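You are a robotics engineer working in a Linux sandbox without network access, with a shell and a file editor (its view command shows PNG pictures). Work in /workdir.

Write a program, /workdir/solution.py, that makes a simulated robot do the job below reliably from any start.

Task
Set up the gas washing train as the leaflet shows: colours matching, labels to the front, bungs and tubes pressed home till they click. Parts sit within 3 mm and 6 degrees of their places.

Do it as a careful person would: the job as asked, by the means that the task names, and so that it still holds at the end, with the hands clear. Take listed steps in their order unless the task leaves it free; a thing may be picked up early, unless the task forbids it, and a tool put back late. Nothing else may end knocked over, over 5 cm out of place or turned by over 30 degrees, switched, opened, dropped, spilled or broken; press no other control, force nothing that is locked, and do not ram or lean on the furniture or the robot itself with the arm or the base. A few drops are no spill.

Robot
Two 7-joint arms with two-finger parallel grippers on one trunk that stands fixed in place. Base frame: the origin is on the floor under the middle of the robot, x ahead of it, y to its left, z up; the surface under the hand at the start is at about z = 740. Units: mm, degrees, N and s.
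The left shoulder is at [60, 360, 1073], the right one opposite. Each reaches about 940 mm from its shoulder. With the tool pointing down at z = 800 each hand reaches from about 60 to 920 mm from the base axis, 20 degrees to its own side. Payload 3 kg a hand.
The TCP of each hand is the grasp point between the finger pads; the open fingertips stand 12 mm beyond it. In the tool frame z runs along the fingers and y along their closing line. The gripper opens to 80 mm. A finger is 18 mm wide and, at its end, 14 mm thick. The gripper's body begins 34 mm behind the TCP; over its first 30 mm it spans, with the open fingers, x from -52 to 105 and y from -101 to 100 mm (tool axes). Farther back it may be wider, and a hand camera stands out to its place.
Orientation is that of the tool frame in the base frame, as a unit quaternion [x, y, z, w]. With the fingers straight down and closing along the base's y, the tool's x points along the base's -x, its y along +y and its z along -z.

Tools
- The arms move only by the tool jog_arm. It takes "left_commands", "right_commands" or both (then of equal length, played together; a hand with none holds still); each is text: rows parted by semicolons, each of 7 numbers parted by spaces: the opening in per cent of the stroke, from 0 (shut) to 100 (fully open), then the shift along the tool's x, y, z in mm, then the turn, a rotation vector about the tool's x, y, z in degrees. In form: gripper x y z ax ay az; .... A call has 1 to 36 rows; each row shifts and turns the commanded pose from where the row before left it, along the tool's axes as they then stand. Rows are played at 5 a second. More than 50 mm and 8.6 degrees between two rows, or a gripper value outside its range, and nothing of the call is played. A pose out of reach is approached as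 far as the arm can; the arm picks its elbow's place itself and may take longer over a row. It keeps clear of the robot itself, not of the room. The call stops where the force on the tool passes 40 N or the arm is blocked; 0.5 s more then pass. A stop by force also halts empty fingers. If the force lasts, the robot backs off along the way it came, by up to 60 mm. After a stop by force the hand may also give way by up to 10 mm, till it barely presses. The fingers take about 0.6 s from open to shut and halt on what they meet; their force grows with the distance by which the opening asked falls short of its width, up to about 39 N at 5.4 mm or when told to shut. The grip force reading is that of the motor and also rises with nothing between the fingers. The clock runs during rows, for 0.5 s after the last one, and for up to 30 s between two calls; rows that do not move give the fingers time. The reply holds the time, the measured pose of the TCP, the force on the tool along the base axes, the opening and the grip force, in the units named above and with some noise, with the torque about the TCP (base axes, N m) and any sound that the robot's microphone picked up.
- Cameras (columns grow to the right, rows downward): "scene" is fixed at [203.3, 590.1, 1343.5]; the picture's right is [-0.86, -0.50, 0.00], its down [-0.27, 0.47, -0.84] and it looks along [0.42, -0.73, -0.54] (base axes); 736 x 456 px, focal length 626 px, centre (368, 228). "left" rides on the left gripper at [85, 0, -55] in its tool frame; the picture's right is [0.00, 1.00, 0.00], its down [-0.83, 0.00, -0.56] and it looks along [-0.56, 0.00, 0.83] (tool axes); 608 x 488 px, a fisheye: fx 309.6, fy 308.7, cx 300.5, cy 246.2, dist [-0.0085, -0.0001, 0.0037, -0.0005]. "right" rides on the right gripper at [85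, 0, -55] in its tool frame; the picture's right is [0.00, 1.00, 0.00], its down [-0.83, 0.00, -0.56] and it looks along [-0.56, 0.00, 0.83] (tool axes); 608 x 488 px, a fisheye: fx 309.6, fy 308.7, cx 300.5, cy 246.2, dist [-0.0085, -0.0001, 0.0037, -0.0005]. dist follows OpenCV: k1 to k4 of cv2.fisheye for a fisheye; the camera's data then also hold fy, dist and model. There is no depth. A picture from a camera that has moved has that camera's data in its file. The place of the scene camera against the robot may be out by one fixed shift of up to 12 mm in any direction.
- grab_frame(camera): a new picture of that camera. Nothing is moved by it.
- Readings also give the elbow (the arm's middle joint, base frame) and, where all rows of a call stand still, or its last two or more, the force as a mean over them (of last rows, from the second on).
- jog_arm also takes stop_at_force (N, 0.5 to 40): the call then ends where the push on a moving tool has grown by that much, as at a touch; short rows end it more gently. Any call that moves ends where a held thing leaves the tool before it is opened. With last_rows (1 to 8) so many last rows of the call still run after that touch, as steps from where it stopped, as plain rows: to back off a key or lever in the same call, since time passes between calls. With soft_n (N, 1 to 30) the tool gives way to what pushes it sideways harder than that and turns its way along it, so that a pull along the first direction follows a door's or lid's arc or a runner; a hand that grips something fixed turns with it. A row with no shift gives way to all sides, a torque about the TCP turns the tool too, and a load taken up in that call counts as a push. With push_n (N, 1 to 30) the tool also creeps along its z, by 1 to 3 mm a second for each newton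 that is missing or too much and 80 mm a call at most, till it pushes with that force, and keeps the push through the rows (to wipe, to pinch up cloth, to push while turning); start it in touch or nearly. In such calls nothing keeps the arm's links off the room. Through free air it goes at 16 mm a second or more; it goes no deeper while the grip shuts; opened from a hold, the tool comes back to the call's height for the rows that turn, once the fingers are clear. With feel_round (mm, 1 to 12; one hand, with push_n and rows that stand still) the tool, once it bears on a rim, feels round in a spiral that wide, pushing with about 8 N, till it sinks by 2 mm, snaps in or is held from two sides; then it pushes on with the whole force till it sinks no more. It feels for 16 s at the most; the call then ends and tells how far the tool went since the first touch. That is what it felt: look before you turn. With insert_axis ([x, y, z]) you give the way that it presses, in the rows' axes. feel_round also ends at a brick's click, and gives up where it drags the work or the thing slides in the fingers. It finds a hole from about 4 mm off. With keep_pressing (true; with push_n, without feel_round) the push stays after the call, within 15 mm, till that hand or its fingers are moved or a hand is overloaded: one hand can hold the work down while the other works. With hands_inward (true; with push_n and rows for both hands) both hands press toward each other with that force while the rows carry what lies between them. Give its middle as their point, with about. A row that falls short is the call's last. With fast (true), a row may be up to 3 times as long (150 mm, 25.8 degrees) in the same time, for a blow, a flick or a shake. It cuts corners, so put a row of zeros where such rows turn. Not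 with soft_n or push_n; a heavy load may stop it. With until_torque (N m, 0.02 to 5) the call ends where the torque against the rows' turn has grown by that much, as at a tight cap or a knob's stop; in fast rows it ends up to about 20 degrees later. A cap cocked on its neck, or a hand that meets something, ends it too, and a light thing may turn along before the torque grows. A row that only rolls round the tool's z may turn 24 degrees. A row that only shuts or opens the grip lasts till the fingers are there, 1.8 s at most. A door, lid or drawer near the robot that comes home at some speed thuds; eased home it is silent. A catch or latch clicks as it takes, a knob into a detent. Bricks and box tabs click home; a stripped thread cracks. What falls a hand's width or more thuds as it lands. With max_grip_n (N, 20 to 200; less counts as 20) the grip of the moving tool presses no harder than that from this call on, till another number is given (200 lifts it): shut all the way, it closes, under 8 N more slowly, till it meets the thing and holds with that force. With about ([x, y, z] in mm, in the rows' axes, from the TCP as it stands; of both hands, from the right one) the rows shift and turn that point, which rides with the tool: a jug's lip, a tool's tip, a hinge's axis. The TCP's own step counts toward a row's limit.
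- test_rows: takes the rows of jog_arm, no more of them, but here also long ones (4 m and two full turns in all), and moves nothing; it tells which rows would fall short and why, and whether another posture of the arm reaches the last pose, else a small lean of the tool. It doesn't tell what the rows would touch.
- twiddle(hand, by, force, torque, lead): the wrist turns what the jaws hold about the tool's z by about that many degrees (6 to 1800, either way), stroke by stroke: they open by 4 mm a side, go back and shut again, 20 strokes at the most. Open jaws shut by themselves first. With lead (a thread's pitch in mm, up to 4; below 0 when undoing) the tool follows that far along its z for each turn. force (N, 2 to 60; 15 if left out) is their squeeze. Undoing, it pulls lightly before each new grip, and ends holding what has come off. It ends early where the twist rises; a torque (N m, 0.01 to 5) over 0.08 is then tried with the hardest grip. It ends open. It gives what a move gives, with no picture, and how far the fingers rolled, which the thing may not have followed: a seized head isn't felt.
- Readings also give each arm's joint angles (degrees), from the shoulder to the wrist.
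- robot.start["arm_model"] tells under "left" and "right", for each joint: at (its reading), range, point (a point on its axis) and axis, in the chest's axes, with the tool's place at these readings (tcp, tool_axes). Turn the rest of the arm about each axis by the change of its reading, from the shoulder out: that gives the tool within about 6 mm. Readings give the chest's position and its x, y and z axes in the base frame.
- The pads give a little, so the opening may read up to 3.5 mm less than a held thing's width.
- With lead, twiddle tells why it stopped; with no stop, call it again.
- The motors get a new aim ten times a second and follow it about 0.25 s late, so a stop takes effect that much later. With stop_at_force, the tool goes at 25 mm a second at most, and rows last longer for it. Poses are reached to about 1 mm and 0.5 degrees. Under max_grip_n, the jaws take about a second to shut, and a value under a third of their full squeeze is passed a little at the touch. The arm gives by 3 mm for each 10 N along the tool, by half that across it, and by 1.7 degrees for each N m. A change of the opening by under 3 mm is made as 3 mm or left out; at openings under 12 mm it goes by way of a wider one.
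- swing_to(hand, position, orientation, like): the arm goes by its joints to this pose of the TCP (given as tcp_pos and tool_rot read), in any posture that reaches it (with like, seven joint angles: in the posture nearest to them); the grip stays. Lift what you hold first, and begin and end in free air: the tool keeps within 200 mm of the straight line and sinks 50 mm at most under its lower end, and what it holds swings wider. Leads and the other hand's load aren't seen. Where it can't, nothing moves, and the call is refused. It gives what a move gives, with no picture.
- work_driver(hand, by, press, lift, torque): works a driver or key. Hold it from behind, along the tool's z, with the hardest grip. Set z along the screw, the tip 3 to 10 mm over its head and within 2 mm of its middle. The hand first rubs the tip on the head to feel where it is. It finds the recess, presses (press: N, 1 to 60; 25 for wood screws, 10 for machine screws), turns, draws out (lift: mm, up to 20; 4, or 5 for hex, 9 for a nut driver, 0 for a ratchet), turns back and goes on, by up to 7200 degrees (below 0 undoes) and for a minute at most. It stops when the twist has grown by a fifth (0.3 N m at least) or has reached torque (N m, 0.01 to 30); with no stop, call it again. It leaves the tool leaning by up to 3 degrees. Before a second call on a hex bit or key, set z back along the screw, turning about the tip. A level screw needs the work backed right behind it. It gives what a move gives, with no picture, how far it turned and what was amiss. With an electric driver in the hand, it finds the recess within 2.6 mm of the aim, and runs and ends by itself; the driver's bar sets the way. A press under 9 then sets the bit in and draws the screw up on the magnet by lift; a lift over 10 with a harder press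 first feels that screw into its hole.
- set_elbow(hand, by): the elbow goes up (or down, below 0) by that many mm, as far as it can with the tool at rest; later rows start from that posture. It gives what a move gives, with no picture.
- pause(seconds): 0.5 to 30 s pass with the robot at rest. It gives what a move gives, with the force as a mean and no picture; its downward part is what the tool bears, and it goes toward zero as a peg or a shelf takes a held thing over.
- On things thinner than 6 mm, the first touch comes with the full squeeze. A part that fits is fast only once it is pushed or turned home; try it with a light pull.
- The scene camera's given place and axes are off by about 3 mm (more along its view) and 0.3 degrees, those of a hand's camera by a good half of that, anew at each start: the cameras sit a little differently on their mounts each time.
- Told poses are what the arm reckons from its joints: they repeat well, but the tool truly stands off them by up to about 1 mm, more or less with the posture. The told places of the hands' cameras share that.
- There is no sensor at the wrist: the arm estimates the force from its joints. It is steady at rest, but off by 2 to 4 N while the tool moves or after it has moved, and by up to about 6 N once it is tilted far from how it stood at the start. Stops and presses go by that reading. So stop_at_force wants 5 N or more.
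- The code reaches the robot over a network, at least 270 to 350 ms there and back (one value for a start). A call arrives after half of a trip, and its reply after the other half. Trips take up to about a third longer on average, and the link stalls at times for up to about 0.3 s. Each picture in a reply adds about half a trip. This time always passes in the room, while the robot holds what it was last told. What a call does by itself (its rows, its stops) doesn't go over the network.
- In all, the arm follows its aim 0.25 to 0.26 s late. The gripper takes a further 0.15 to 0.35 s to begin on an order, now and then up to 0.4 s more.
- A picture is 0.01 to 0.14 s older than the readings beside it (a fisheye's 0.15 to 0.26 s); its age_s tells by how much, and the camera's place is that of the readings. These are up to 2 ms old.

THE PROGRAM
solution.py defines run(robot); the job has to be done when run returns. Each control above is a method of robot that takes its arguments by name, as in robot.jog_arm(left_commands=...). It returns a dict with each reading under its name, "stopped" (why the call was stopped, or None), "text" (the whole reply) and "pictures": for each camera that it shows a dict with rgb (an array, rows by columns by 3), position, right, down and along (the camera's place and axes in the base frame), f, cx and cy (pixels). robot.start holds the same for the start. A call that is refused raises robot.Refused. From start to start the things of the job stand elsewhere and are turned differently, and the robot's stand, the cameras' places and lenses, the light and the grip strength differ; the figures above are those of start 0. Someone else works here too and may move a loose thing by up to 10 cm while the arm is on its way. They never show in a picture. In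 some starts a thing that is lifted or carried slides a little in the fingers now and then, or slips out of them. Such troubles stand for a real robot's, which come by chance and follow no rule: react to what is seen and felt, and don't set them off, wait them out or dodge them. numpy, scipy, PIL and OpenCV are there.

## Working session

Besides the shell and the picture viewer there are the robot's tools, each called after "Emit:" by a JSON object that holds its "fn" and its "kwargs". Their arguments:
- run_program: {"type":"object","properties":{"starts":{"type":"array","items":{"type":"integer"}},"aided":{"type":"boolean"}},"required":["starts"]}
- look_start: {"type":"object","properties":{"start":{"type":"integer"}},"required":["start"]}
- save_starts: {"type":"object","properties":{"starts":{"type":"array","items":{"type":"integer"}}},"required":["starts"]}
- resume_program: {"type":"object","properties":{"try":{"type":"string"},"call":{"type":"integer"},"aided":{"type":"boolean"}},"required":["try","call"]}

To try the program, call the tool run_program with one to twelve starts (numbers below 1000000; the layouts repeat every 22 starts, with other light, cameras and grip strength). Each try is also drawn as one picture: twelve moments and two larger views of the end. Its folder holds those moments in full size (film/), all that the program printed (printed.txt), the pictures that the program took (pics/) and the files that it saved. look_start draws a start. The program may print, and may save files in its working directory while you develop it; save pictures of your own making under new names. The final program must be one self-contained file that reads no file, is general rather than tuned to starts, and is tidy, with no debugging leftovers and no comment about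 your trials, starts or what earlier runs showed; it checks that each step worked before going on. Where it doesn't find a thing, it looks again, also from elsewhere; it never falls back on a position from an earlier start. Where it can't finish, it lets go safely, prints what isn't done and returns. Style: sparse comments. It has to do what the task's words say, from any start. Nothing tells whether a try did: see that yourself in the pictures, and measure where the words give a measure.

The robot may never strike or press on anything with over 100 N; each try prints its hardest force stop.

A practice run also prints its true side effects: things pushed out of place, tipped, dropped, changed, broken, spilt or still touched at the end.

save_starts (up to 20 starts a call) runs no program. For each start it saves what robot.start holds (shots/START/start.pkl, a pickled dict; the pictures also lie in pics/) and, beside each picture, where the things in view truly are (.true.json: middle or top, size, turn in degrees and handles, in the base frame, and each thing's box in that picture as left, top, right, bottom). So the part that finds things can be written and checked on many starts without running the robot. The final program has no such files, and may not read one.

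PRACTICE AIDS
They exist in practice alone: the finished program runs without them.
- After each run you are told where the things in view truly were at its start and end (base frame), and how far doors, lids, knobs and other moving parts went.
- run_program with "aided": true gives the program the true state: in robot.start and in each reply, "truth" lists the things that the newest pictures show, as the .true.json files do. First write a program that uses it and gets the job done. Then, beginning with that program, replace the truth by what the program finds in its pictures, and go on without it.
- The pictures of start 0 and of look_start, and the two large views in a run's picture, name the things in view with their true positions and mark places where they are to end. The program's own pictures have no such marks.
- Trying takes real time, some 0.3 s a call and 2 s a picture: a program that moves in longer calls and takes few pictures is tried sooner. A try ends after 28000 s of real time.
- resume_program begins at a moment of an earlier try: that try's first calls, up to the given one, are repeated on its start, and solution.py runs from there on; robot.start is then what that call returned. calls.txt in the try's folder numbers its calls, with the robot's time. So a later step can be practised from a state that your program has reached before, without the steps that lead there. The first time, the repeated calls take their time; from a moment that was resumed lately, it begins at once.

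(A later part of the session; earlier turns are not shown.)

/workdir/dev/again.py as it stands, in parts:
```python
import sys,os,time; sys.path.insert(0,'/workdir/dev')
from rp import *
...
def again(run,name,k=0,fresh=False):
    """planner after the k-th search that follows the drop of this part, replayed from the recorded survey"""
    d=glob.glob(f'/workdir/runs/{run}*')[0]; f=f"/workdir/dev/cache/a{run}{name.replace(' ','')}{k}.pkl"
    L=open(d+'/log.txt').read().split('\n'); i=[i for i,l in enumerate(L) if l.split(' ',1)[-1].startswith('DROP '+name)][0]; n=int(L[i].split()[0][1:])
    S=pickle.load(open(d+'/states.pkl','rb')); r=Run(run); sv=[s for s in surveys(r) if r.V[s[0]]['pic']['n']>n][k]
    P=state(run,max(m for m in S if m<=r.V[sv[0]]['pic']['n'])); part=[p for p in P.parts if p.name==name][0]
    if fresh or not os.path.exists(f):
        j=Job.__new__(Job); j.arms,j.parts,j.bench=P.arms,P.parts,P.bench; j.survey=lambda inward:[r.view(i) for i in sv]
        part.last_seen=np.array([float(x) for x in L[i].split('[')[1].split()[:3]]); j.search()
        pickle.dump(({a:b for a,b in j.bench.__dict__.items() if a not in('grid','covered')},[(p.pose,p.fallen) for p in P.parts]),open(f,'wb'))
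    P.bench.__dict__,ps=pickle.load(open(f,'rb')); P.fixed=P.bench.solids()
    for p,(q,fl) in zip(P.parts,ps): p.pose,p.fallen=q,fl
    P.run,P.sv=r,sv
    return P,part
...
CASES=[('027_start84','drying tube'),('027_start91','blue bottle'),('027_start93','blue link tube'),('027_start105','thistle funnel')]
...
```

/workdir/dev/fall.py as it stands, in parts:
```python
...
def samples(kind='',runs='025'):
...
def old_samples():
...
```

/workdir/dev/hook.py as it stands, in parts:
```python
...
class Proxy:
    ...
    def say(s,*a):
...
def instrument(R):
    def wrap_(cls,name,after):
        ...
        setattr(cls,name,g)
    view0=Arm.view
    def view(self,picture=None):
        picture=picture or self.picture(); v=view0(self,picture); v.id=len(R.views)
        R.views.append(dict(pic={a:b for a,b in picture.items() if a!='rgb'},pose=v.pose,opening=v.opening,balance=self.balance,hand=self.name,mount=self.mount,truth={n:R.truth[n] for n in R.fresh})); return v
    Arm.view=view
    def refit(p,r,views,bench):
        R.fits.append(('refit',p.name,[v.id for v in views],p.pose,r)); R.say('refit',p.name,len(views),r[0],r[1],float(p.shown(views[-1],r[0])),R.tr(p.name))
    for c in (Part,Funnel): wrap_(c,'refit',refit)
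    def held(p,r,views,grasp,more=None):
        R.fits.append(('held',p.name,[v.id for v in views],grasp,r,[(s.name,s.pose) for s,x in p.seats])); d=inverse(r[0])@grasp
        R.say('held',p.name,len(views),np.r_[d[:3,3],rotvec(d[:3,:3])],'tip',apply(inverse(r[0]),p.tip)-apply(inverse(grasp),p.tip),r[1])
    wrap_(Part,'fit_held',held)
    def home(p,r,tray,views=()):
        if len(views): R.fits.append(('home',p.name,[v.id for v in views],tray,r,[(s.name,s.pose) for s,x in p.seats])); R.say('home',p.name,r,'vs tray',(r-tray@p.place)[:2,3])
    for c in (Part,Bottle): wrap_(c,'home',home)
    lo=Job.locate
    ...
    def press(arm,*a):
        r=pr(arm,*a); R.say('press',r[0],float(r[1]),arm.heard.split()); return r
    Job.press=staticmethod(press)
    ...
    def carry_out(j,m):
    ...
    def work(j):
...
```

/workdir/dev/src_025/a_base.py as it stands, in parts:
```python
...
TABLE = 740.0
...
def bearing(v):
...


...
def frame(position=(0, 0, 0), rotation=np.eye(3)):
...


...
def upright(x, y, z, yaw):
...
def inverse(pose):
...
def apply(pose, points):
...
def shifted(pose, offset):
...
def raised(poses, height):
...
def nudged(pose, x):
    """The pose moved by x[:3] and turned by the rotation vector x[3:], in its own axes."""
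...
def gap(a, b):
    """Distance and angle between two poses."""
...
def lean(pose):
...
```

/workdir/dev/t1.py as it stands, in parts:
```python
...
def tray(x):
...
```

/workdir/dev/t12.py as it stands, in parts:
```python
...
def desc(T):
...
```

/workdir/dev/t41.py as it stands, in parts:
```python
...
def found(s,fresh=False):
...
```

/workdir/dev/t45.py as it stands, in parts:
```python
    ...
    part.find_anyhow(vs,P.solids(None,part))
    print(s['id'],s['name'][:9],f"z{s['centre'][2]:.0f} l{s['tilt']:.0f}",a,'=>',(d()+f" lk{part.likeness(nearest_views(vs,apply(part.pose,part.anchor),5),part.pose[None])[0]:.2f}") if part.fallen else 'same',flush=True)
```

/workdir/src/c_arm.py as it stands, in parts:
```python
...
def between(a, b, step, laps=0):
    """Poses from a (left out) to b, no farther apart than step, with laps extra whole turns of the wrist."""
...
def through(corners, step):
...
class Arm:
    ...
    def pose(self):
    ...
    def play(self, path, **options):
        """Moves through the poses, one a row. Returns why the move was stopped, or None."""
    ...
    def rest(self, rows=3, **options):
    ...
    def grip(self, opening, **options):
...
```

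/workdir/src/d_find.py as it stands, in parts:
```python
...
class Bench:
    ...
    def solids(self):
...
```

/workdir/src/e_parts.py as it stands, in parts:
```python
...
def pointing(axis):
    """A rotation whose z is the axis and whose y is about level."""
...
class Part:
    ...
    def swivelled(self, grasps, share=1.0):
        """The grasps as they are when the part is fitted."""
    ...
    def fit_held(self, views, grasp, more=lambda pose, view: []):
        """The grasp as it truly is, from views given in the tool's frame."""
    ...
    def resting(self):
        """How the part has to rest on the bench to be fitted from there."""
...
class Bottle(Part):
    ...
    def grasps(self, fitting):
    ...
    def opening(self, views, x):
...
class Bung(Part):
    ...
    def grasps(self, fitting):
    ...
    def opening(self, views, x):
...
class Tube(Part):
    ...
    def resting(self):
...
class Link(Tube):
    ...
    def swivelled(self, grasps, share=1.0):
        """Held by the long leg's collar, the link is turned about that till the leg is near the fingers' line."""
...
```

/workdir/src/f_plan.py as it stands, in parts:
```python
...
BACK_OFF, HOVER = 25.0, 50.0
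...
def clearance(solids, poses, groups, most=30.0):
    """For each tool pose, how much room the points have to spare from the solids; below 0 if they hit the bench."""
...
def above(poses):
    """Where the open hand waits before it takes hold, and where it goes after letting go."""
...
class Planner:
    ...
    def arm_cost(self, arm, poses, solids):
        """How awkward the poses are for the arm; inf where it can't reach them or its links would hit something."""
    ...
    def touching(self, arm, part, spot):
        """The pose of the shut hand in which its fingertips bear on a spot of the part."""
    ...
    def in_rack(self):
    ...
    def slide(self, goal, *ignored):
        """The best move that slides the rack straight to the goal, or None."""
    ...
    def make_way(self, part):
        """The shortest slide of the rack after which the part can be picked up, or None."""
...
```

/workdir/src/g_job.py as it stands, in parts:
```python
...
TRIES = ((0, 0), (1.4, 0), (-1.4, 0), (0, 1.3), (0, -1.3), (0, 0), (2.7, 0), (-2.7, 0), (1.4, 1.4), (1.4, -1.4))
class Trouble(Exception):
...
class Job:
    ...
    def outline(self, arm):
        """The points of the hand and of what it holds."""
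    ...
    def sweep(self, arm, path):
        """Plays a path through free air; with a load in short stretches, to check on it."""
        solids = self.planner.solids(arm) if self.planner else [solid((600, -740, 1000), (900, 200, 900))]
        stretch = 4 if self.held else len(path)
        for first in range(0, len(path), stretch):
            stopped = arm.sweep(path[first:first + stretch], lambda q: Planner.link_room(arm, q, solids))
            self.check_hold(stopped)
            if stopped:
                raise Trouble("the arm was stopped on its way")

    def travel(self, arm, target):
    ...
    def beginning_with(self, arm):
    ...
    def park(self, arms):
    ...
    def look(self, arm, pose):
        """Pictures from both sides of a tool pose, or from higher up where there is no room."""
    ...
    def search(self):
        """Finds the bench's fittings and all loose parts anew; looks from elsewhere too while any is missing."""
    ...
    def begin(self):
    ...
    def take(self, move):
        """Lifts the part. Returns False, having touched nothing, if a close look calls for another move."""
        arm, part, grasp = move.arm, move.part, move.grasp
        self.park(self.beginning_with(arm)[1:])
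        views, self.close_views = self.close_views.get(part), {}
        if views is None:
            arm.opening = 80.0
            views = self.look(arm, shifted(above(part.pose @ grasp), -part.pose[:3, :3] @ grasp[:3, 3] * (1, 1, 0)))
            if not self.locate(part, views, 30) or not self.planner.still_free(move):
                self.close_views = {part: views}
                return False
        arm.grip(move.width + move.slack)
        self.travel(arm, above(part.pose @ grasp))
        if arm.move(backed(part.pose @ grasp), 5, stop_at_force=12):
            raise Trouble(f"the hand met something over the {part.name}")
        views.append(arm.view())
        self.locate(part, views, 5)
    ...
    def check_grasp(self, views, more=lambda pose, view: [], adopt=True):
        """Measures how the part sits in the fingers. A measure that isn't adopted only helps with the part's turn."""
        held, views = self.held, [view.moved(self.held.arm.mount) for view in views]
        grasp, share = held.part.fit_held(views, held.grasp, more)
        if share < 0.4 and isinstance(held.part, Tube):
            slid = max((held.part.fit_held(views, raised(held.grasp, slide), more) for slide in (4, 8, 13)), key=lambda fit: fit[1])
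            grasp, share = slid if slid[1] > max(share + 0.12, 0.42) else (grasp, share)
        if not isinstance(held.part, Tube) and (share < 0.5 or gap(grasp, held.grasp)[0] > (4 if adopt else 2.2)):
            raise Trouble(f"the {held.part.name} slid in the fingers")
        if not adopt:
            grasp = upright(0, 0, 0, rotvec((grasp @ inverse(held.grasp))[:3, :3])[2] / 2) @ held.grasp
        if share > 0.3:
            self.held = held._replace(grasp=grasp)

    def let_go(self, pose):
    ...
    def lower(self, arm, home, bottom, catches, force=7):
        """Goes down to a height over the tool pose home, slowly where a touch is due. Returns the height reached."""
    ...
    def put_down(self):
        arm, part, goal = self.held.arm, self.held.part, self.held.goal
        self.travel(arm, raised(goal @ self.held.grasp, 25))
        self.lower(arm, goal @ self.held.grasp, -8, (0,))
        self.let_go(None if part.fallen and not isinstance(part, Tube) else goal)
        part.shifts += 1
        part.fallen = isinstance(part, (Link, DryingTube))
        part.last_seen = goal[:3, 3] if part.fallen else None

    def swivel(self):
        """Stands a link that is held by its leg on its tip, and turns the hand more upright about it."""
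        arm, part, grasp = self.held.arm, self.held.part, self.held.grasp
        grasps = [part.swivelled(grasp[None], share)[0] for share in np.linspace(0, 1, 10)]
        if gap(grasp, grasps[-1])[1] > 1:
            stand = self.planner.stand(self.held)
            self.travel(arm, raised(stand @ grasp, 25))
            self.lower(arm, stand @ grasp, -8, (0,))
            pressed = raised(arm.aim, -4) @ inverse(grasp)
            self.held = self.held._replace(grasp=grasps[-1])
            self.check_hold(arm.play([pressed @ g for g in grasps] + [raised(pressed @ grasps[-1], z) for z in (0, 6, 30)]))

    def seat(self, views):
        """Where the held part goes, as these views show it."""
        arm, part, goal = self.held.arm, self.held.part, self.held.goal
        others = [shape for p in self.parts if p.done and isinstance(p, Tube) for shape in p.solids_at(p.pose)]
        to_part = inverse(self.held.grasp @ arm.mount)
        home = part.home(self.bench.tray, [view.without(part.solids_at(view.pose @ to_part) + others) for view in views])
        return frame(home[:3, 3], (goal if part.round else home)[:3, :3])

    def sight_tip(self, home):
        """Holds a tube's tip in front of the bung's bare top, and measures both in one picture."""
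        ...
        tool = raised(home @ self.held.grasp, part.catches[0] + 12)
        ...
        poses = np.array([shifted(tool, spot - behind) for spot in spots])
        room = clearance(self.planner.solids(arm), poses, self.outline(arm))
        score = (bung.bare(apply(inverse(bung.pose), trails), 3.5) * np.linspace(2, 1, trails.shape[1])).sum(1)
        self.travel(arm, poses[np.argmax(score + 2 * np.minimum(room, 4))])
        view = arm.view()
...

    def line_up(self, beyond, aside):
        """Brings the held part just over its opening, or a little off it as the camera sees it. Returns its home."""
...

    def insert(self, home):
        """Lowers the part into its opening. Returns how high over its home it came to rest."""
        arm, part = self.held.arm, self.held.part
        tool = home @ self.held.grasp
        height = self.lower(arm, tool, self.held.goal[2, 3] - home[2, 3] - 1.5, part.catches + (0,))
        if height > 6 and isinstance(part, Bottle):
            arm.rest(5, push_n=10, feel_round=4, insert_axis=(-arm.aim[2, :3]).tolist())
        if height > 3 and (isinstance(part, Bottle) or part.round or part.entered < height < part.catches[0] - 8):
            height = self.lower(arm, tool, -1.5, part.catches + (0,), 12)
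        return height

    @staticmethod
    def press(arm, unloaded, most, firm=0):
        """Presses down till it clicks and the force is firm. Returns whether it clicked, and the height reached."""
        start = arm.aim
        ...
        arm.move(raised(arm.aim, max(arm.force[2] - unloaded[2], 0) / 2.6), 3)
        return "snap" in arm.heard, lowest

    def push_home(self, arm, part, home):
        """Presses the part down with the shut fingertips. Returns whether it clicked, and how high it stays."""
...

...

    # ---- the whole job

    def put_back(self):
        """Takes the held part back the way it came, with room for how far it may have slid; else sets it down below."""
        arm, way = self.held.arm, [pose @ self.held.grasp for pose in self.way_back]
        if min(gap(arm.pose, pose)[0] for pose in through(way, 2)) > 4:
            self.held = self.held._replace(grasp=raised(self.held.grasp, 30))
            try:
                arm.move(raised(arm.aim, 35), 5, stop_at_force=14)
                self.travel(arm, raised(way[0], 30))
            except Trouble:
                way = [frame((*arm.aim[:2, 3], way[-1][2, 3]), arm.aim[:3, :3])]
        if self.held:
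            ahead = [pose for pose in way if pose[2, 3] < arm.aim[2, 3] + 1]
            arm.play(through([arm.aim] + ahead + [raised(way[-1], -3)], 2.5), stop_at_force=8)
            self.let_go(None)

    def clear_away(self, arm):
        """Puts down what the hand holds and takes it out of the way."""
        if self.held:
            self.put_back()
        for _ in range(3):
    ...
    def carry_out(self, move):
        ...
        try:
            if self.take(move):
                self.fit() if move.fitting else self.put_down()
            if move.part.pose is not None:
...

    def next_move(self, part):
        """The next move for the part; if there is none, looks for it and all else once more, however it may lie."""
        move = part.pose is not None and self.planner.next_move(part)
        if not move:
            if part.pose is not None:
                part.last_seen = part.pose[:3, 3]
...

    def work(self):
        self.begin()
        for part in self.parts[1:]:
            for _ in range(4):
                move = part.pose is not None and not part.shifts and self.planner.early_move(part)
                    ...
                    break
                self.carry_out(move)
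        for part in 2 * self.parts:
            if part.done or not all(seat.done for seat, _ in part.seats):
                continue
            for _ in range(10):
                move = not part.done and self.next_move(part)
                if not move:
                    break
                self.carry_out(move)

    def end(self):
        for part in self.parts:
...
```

```bash
cd /workdir && python3 - <<'P'
s=open('src/g_job.py').read()
def rep(a,b):
    global s
    assert s.count(a)==1,(s.count(a),a)
    s=s.replace(a,b)
def between_(a,b,new):
    global s
    i=s.index(a); j=s.index(b,i); s=s[:i]+new+s[j:]
between_("        if share < 0.4 and isinstance(held.part, Tube):","        if not isinstance(held.part, Tube) and (share",'''        if isinstance(held.part, Tube) and share < (0.6 if held.part.fallen else 0.4):
            starts = [raised(held.grasp, slide) for slide in (4, 8, 13)]
            starts += [nudged(held.grasp, x) for x in np.r_[np.eye(6), -np.eye(6)] * (3, 1, 3, 6, 6, 6) if held.part.fallen]
            other = max((held.part.fit_held(views, start, more) for start in starts), key=lambda fit: fit[1])
            grasp, share = other if other[1] > max(share + 0.12, 0.42) else (grasp, share)
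''')
rep('''        self.let_go(None if part.fallen and not isinstance(part, Tube) else goal)
''','''        self.let_go(None if part.fallen else goal)
''')
rep('''    def swivel(self):''','''    def slide(self):
        arm = self.held.arm
        arm.play(between(arm.aim, self.held.goal @ self.held.grasp, 10), stop_at_force=15)
        self.let_go(None)

    def swivel(self):''')
rep('''            self.held = self.held._replace(grasp=grasps[-1])
''','''            self.held, self.way_back = self.held._replace(grasp=grasps[-1]), [raised(stand, 25), stand]
''')
rep('''        return frame(home[:3, 3], (goal if part.round else home)[:3, :3])
''','''        if part.round or part.fallen:
            return shifted(goal, apply(home, part.tip) - apply(goal, part.tip))
        return home
''')
rep('''        room = clearance(self.planner.solids(arm), poses, self.outline(arm))
''','''        solids = self.planner.solids(arm)
        room = clearance(solids, poses, self.outline(arm)) - np.minimum(self.planner.arm_cost(arm, poses, solids), 30)
''')
rep("2 * np.minimum(room, 4))])","2 * room)])")
rep("room = clearance(solids, poses, self.outline(arm)) - np.minimum","room = clearance(solids, poses, self.outline(arm), 4) - np.minimum")
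between_("    def insert(self, home):","    @staticmethod\n    def press",'''    def insert(self, home):
        """Lowers the part into its opening. Returns how high over its home it came to rest."""
        arm, part = self.held.arm, self.held.part
        tool, bottom = home @ self.held.grasp, self.held.goal[2, 3] - home[2, 3] - 1.5
        height = self.lower(arm, tool, bottom, part.catches + (0,))
        if height > 6 and isinstance(part, Bottle):
            arm.rest(5, push_n=10, feel_round=4, insert_axis=(-arm.aim[2, :3]).tolist())
        rubs = part.entered < height < part.catches[0] - 8 and not part.fallen
        if height > bottom + 4.5 and (isinstance(part, Bottle) or part.round or rubs):
            height = self.lower(arm, tool, bottom, part.catches + (0,), 12)
        return height

''')
between_("    def push_home(self","    # ---- the whole job",'''    def push(self, arm, part, home):
        """Presses the part down with the shut fingertips. Returns how high over its home it stays."""
        self.park(self.beginning_with(arm)[1:])
        arm.grip(0)
        arm.heard, start = "", part.pose[2, 3] - home[2, 3] + 14
        for spot in part.crown[:1 if part.done else None]:
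            tool = self.planner.touching(arm, part, home @ frame(spot))
            self.travel(arm, raised(tool, start))
            unloaded = arm.force
            height = self.lower(arm, tool, -5, part.catches + (1,))
            if -4 < height < 8 or not isinstance(part, Tube):
                height = self.press(arm, unloaded, 33, part.firm) - tool[2, 3]
            arm.move(raised(tool, start), 6)
            if "snap" in arm.heard or abs(height) > 4:
                break
        arm.move(raised(arm.aim, HOVER), 20)
        return height

    def push_home(self, arm, part):
        """Finishes a part that stands in its opening, with either hand; forgets where it is if it isn't there."""
        home, height = part.home(self.bench.tray), np.inf
        for arm in self.beginning_with(arm):
            try:
                height = self.push(arm, part, home)
                break
            except Trouble:
                self.clear_away(arm)
        if abs(height) < 4 and "snap" not in arm.heard and not part.done:
            print(f"The {part.name} is down but didn't click.")
        part.done |= abs(height) < 4
        part.pose = home if part.done else raised(home, height) if isinstance(part, Bung) and 0 < height < 20 else None

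    def fit(self):
        arm, part = self.held.arm, self.held.part
        hanging = isinstance(part, Link) and part.fallen
        self.swivel()
        for offset in TRIES:
            home = self.line_up(*part.leeway * np.array(offset))
            arm.heard, unloaded = "", arm.force
            height = self.insert(home)
            if height < part.entered + 30 * hanging:
                break
            arm.move(raised(arm.aim, part.catches[0] + 15 - height), 4, stop_at_force=14)
        else:
            raise Trouble(f"the {part.name} doesn't go in")
        if hanging:
            return self.let_go(None)
        if not isinstance(part, (Bottle, Link)):
            self.press(arm, unloaded, 30)
        part.done = isinstance(part, Bottle) or not isinstance(part, Link) and "snap" in arm.heard
        self.let_go(home if part.done else raised(home, height))
        return None if part.done else self.push_home(arm, part)

''')
rep('''        """Presses down till it clicks and the force is firm. Returns whether it clicked, and the height reached."""''','''        """Presses down till it clicks and the force is firm. Returns the height reached."""''')
rep('''        return "snap" in arm.heard, lowest\n''','''        return lowest\n''')
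between_("    def put_back(self):","        if self.held:\n            ahead",'''    def put_back(self):
        """Takes the held part back the way it came, with room for how far it may have slid; else sets it down below.

        A link that is well into its seat is left hanging there."""
        arm, part, way = self.held.arm, self.held.part, [pose @ self.held.grasp for pose in self.way_back]
        depth = 0
        if self.held.fitting:
            x, y, z = apply(arm.pose @ inverse(self.held.grasp), part.tip) - apply(part.home(self.bench.tray), part.tip)
            depth = (part.catches[0] - z) * (np.hypot(x, y) < 10)
        if isinstance(part, Link) and depth > 20:
            self.let_go(None)
        elif min(gap(arm.pose, pose)[0] for pose in through(way, 2)) > 4:
            self.held = self.held._replace(grasp=raised(self.held.grasp, 30))
            try:
                arm.move(raised(arm.aim, 35 + max(depth, 0)), 5, stop_at_force=14)
                self.travel(arm, raised(way[0], 30))
            except Trouble:
                way = [frame((*arm.aim[:2, 3], way[-1][2, 3]), arm.aim[:3, :3])]
''')
between_("        try:\n            if self.take(move):","    def next_move(self",'''        part = move.part
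        try:
            if move.fitting and isinstance(part, Link) and np.less(gap(part.pose, move.goal), (26, 3)).all():
                self.push_home(move.arm, part)
            elif self.take(move):
                (self.fit if move.fitting else self.slide if isinstance(part, Rack) else self.put_down)()
            if part.pose is not None:
                return
        except Trouble as trouble:
            print(f"{trouble}: looking again.")
            part.failures.append(move)
        if self.held:
            self.put_back()
        part.last_seen = move.arm.pose[:3, 3]
        for arm in self.beginning_with(move.arm):
            self.clear_away(arm)
        self.search()

''')
rep('''            move = part.pose is not None and self.planner.next_move(part)
        return move
''','''            move = part.pose is not None and (self.planner.next_move(part) or self.planner.make_way(part))
        return move
''')
rep('''    def work(self):
        self.begin()
''','''    def work(self):
        self.begin()
        rack = self.bench.rack
''')
rep('''                self.carry_out(move)

    def end(self):''','''                self.carry_out(move)
        if any(arm.popped for arm in self.arms):
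            for part in self.parts:
                if part.done and isinstance(part, Tube):
                    self.push_home(self.arms[int(part.pose[1, 3] < 0)], part)
        for _ in range(3):
            move = gap(self.bench.rack, rack)[0] > 20 and self.planner.slide(rack)
            if move:
                self.carry_out(move)

    def end(self):''')
open('src/g_job.py','w').write(s)
s=open('dev/hook.py').read()
s=s.replace("R.say('press',r[0],float(r[1]),arm.heard.split())","R.say('press','snap' in arm.heard,float(r),arm.heard.split())")
s=s.replace("for c in (Part,Funnel): wrap_(c,'refit',refit)","for c in (Part,Funnel,Rack): wrap_(c,'refit',refit)")
open('dev/hook.py','w').write(s)
P
./build dev/hook.py; cat /tmp/t45.txt | wc -l; grep -v same /tmp/t45.txt | cut -c1-110; uptime
```

```text
2300 solution.py
7
75 yellow bo z765 l90 None => d[-1, 0, 0] l90 y152 lk0.71
 20:23:01 up 10:00,  0 users,  load average: 0.98, 0.63, 0.94
```

```bash
cd /workdir && python3 - <<'P'
s=open('src/g_job.py').read()
s=s.replace('''            if "snap" in arm.heard or abs(height) > 4:''','''            if "snap" in arm.heard or not -4 < height < 8:''')
s=s.replace('''            views = self.look(arm, shifted(above(part.pose @ grasp), -part.pose[:3, :3] @ grasp[:3, 3] * (1, 1, 0)))
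''','''            inward = np.clip(-part.pose[:3, :3] @ grasp[:3, 3] * (1, 1, 0), -65, 65)
            views = self.look(arm, shifted(above(part.pose @ grasp), inward))
''')
open('src/g_job.py','w').write(s)
P
cat > dev/t51.py <<'P'
import sys; sys.path.insert(0,'/workdir/dev')
from again import *
def play(P,part):
    o=''; part.shifts=0
    for k in range(5):
        t=time.time(); mv=P.next_move(part) or P.make_way(part)
        if mv is None: return o+f' **none t{time.time()-t:.0f}'
        q=mv.part; o+=f" | {'' if q is part else q.name+' '}{mv.arm.name[0].upper()}{mv.cost:.0f} w{mv.width:.0f} {desc(q.pose@mv.grasp)}>{desc(mv.goal@(q.swivelled(mv.grasp[None])[0] if mv.fitting else mv.grasp))} "
        o+=('FIT y%.0f'%bearing(mv.goal[:,0]) if mv.fitting else str((mv.goal-q.pose)[:2,3].round()) if isinstance(q,Rack) else 'l%.0f'%lean(mv.goal))+f' t{time.time()-t:.0f}'
        if mv.fitting:
            if not(isinstance(q,Link) and q.fallen): return o
            q.pose=raised(mv.goal,-36); q.fallen=False; continue
        if isinstance(q,Rack):
            for r in P.in_rack(): r.pose=mv.goal@inverse(q.pose)@r.pose
        q.pose=mv.goal; q.shifts+=1
        if isinstance(q,Bung):
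            R=frame(q.pose[:3,3],pointing(q.pose[:3,2])); q.pose=upright(*R[:2,3],TABLE,bearing(R[:,2]))@q.lies[int(lean(R)>50)]
        elif isinstance(q,Tube) and q.fallen: q.pose=upright(*q.pose[:2,3],TABLE,bearing(q.pose[:,2]))@q.resting()
        q.fallen=lean(q.pose)>15 and not isinstance(q,Funnel)
    return o
if __name__=='__main__':
    for run,name in CASES+[('027_start94','yellow link tube')]:
        P,part=again(run,name,fresh=run[-2:]=='91' and len(sys.argv)>1); print(run[-3:],name[:9],play(P,part),flush=True)
P
cat > dev/t52.py <<'P'
import sys; sys.path.insert(0,'/workdir/dev')
from t41 import *
from t51 import play
for kind in sys.argv[1:]:
  for s in list(samples(kind))+[s for s in old_samples() if kind in s['name']]:
    if s['tilt']==0: continue
    P,part,s0,score=found(s); part.fallen=True
    for p in P.parts[:P.parts.index(part)]: p.pose=P.bench.tray@p.place; p.done=True
    print(s['id'],s['name'][:8],f"l{s['tilt']:.0f}",play(P,part),flush=True)
P
sed -i 's/P.fixed=P.bench.solids()/P.fixed=P.bench.solids(); P.rack=Rack(P.bench.rack)/' dev/again.py dev/t41.py
pkill -f t45.py; export OMP_NUM_THREADS=1 OPENBLAS_NUM_THREADS=1; (python3 -u dev/t52.py link drying > /tmp/t52.txt 2>&1 &) ; timeout 570 python3 dev/t51.py fresh; cat /tmp/t52.txt
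```

```text
t84 drying tu  | tubing rack L0 w24 -92/0>-92/0 [20. -1.] t21 | R15 w10 -168/14>-16/20 l90 t13 | R5 w18 30/45>150/45 FIT y150 t1
t91 blue bott  | L18 w43 -26/18>144/18 l90 t2 | L6 w43 159/29>-18/61 l0 t3 | L3 w50 150/0>0/0 FIT y-90 t1
t93 blue link  | L2 w12 -69/0>-120/0 l88 t4 | L3 w10 -30/34>-140/27 FIT y-50 t1 | R0 w12 130/0>90/0 FIT y-90 t1
105 thistle f  | tubing rack L0 w24 -90/0>-90/0 [ -1. 150.] t91 | L8 w35 173/18>159/18 l85 t7 | L1 w31 -90/42>-180/43 FIT y-180 t7
t94 yellow li  | L3 w10 -76/34>-160/27 FIT y-70 t3 | R0 w12 110/0>90/0 FIT y-90 t1
69 blue lin l88  | L2 w12 -179/0>-120/0 l88 t4 | L3 w10 -30/34>160/27 FIT y-110 t1 | R0 w12 70/0>90/0 FIT y-90 t1
69 yellow l l139  **none t149
70 blue lin l88  | L4 w10 -131/34>140/27 FIT y50 t1 | R0 w12 -130/0>90/0 FIT y-90 t2
70 yellow l l90  | L6 w10 10/7>-180/7 l88 t8 | L3 w10 0/34>-180/27 FIT y90 t3 | R2 w12 -90/15>90/15 FIT y-90 t1
71 blue lin l88  | L4 w10 -118/34>-140/27 FIT y130 t1 | R0 w12 -50/0>90/0 FIT y-90 t1
73 blue lin l88  | L3 w10 9/34>140/27 FIT y-130 t1 | R0 w12 50/0>90/0 FIT y-90 t1
```

```bash
cd /workdir; ls; ls dev src; wc -l src/*.py; cat /tmp/t52.txt | tail -40; ps aux | grep python | head
```

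```text
__pycache__
build
dev
lg
ov
pics
resume
runs
shots
solution.py
src
start0
view
dev:
again.py
cache
cam.py
collect.py
drop.py
e1.py
e2.py
e3.py
e4.py
e5.py
e6.py
e7.py
fall.py
hook.py
inject.py
lib0.py
map.py
mont.py
ov.py
pad1.npy
pad2.npy
padmean.py
pr.py
rp.py
src_024
src_025
st.py
stop.py
sv.py
t1.py
t10.py
t11.py
t12.py
t13.py
t14.py
t15.py
t16.py
t17.py
t18.py
t19.py
t2.py
t20.py
t21.py
t22.py
t23.py
t24.py
t25.py
t26.py
t27.py
t28.py
t3.py
t30.py
t31.py
t4.py
t40.py
t41.py
t42.py
t43.py
t44.py
t45.py
t46.py
t47.py
t48.py
t49.py
t5.py
t50.py
t51.py
t52.py
t6.py
t7.py
t8.py
t9.py
vis0.py
x1.py

src:
a_base.py
b_camera.py
c_arm.py
d_find.py
e_parts.py
f_plan.py
g_job.py
   112 src/a_base.py
   261 src/b_camera.py
   222 src/c_arm.py
   143 src/d_find.py
   615 src/e_parts.py
   385 src/f_plan.py
   465 src/g_job.py
  2203 total
69 blue lin l88  | L2 w12 -179/0>-120/0 l88 t4 | L3 w10 -30/34>160/27 FIT y-110 t1 | R0 w12 70/0>90/0 FIT y-90 t1
69 yellow l l139  **none t149
70 blue lin l88  | L4 w10 -131/34>140/27 FIT y50 t1 | R0 w12 -130/0>90/0 FIT y-90 t2
70 yellow l l90  | L6 w10 10/7>-180/7 l88 t8 | L3 w10 0/34>-180/27 FIT y90 t3 | R2 w12 -90/15>90/15 FIT y-90 t1
71 blue lin l88  | L4 w10 -118/34>-140/27 FIT y130 t1 | R0 w12 -50/0>90/0 FIT y-90 t1
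73 blue lin l88  | L3 w10 9/34>140/27 FIT y-130 t1 | R0 w12 50/0>90/0 FIT y-90 t1
73 yellow l l150  | R17 w10 -177/16>153/16 l149 t34 | R5 w10 167/34>-160/27 FIT y110 t1 | R0 w12 -70/0>90/0 FIT y-90 t1
76 blue lin l88  | L4 w10 -109/34>140/27 FIT y50 t1 | R0 w12 -130/0>90/0 FIT y-90 t1
76 yellow l l88  | L7 w10 -145/7>-38/7 l88 t12 | L3 w10 -30/34>-180/27 FIT y90 t3 | R2 w12 -90/15>90/15 FIT y-90 t1
78 blue lin l88  | L3 w10 -86/34>140/27 FIT y50 t1 | R0 w12 -130/0>90/0 FIT y-90 t1
agent    10624  0.0  0.0   4320  2676 ?        S    20:27   0:00 grep python
```

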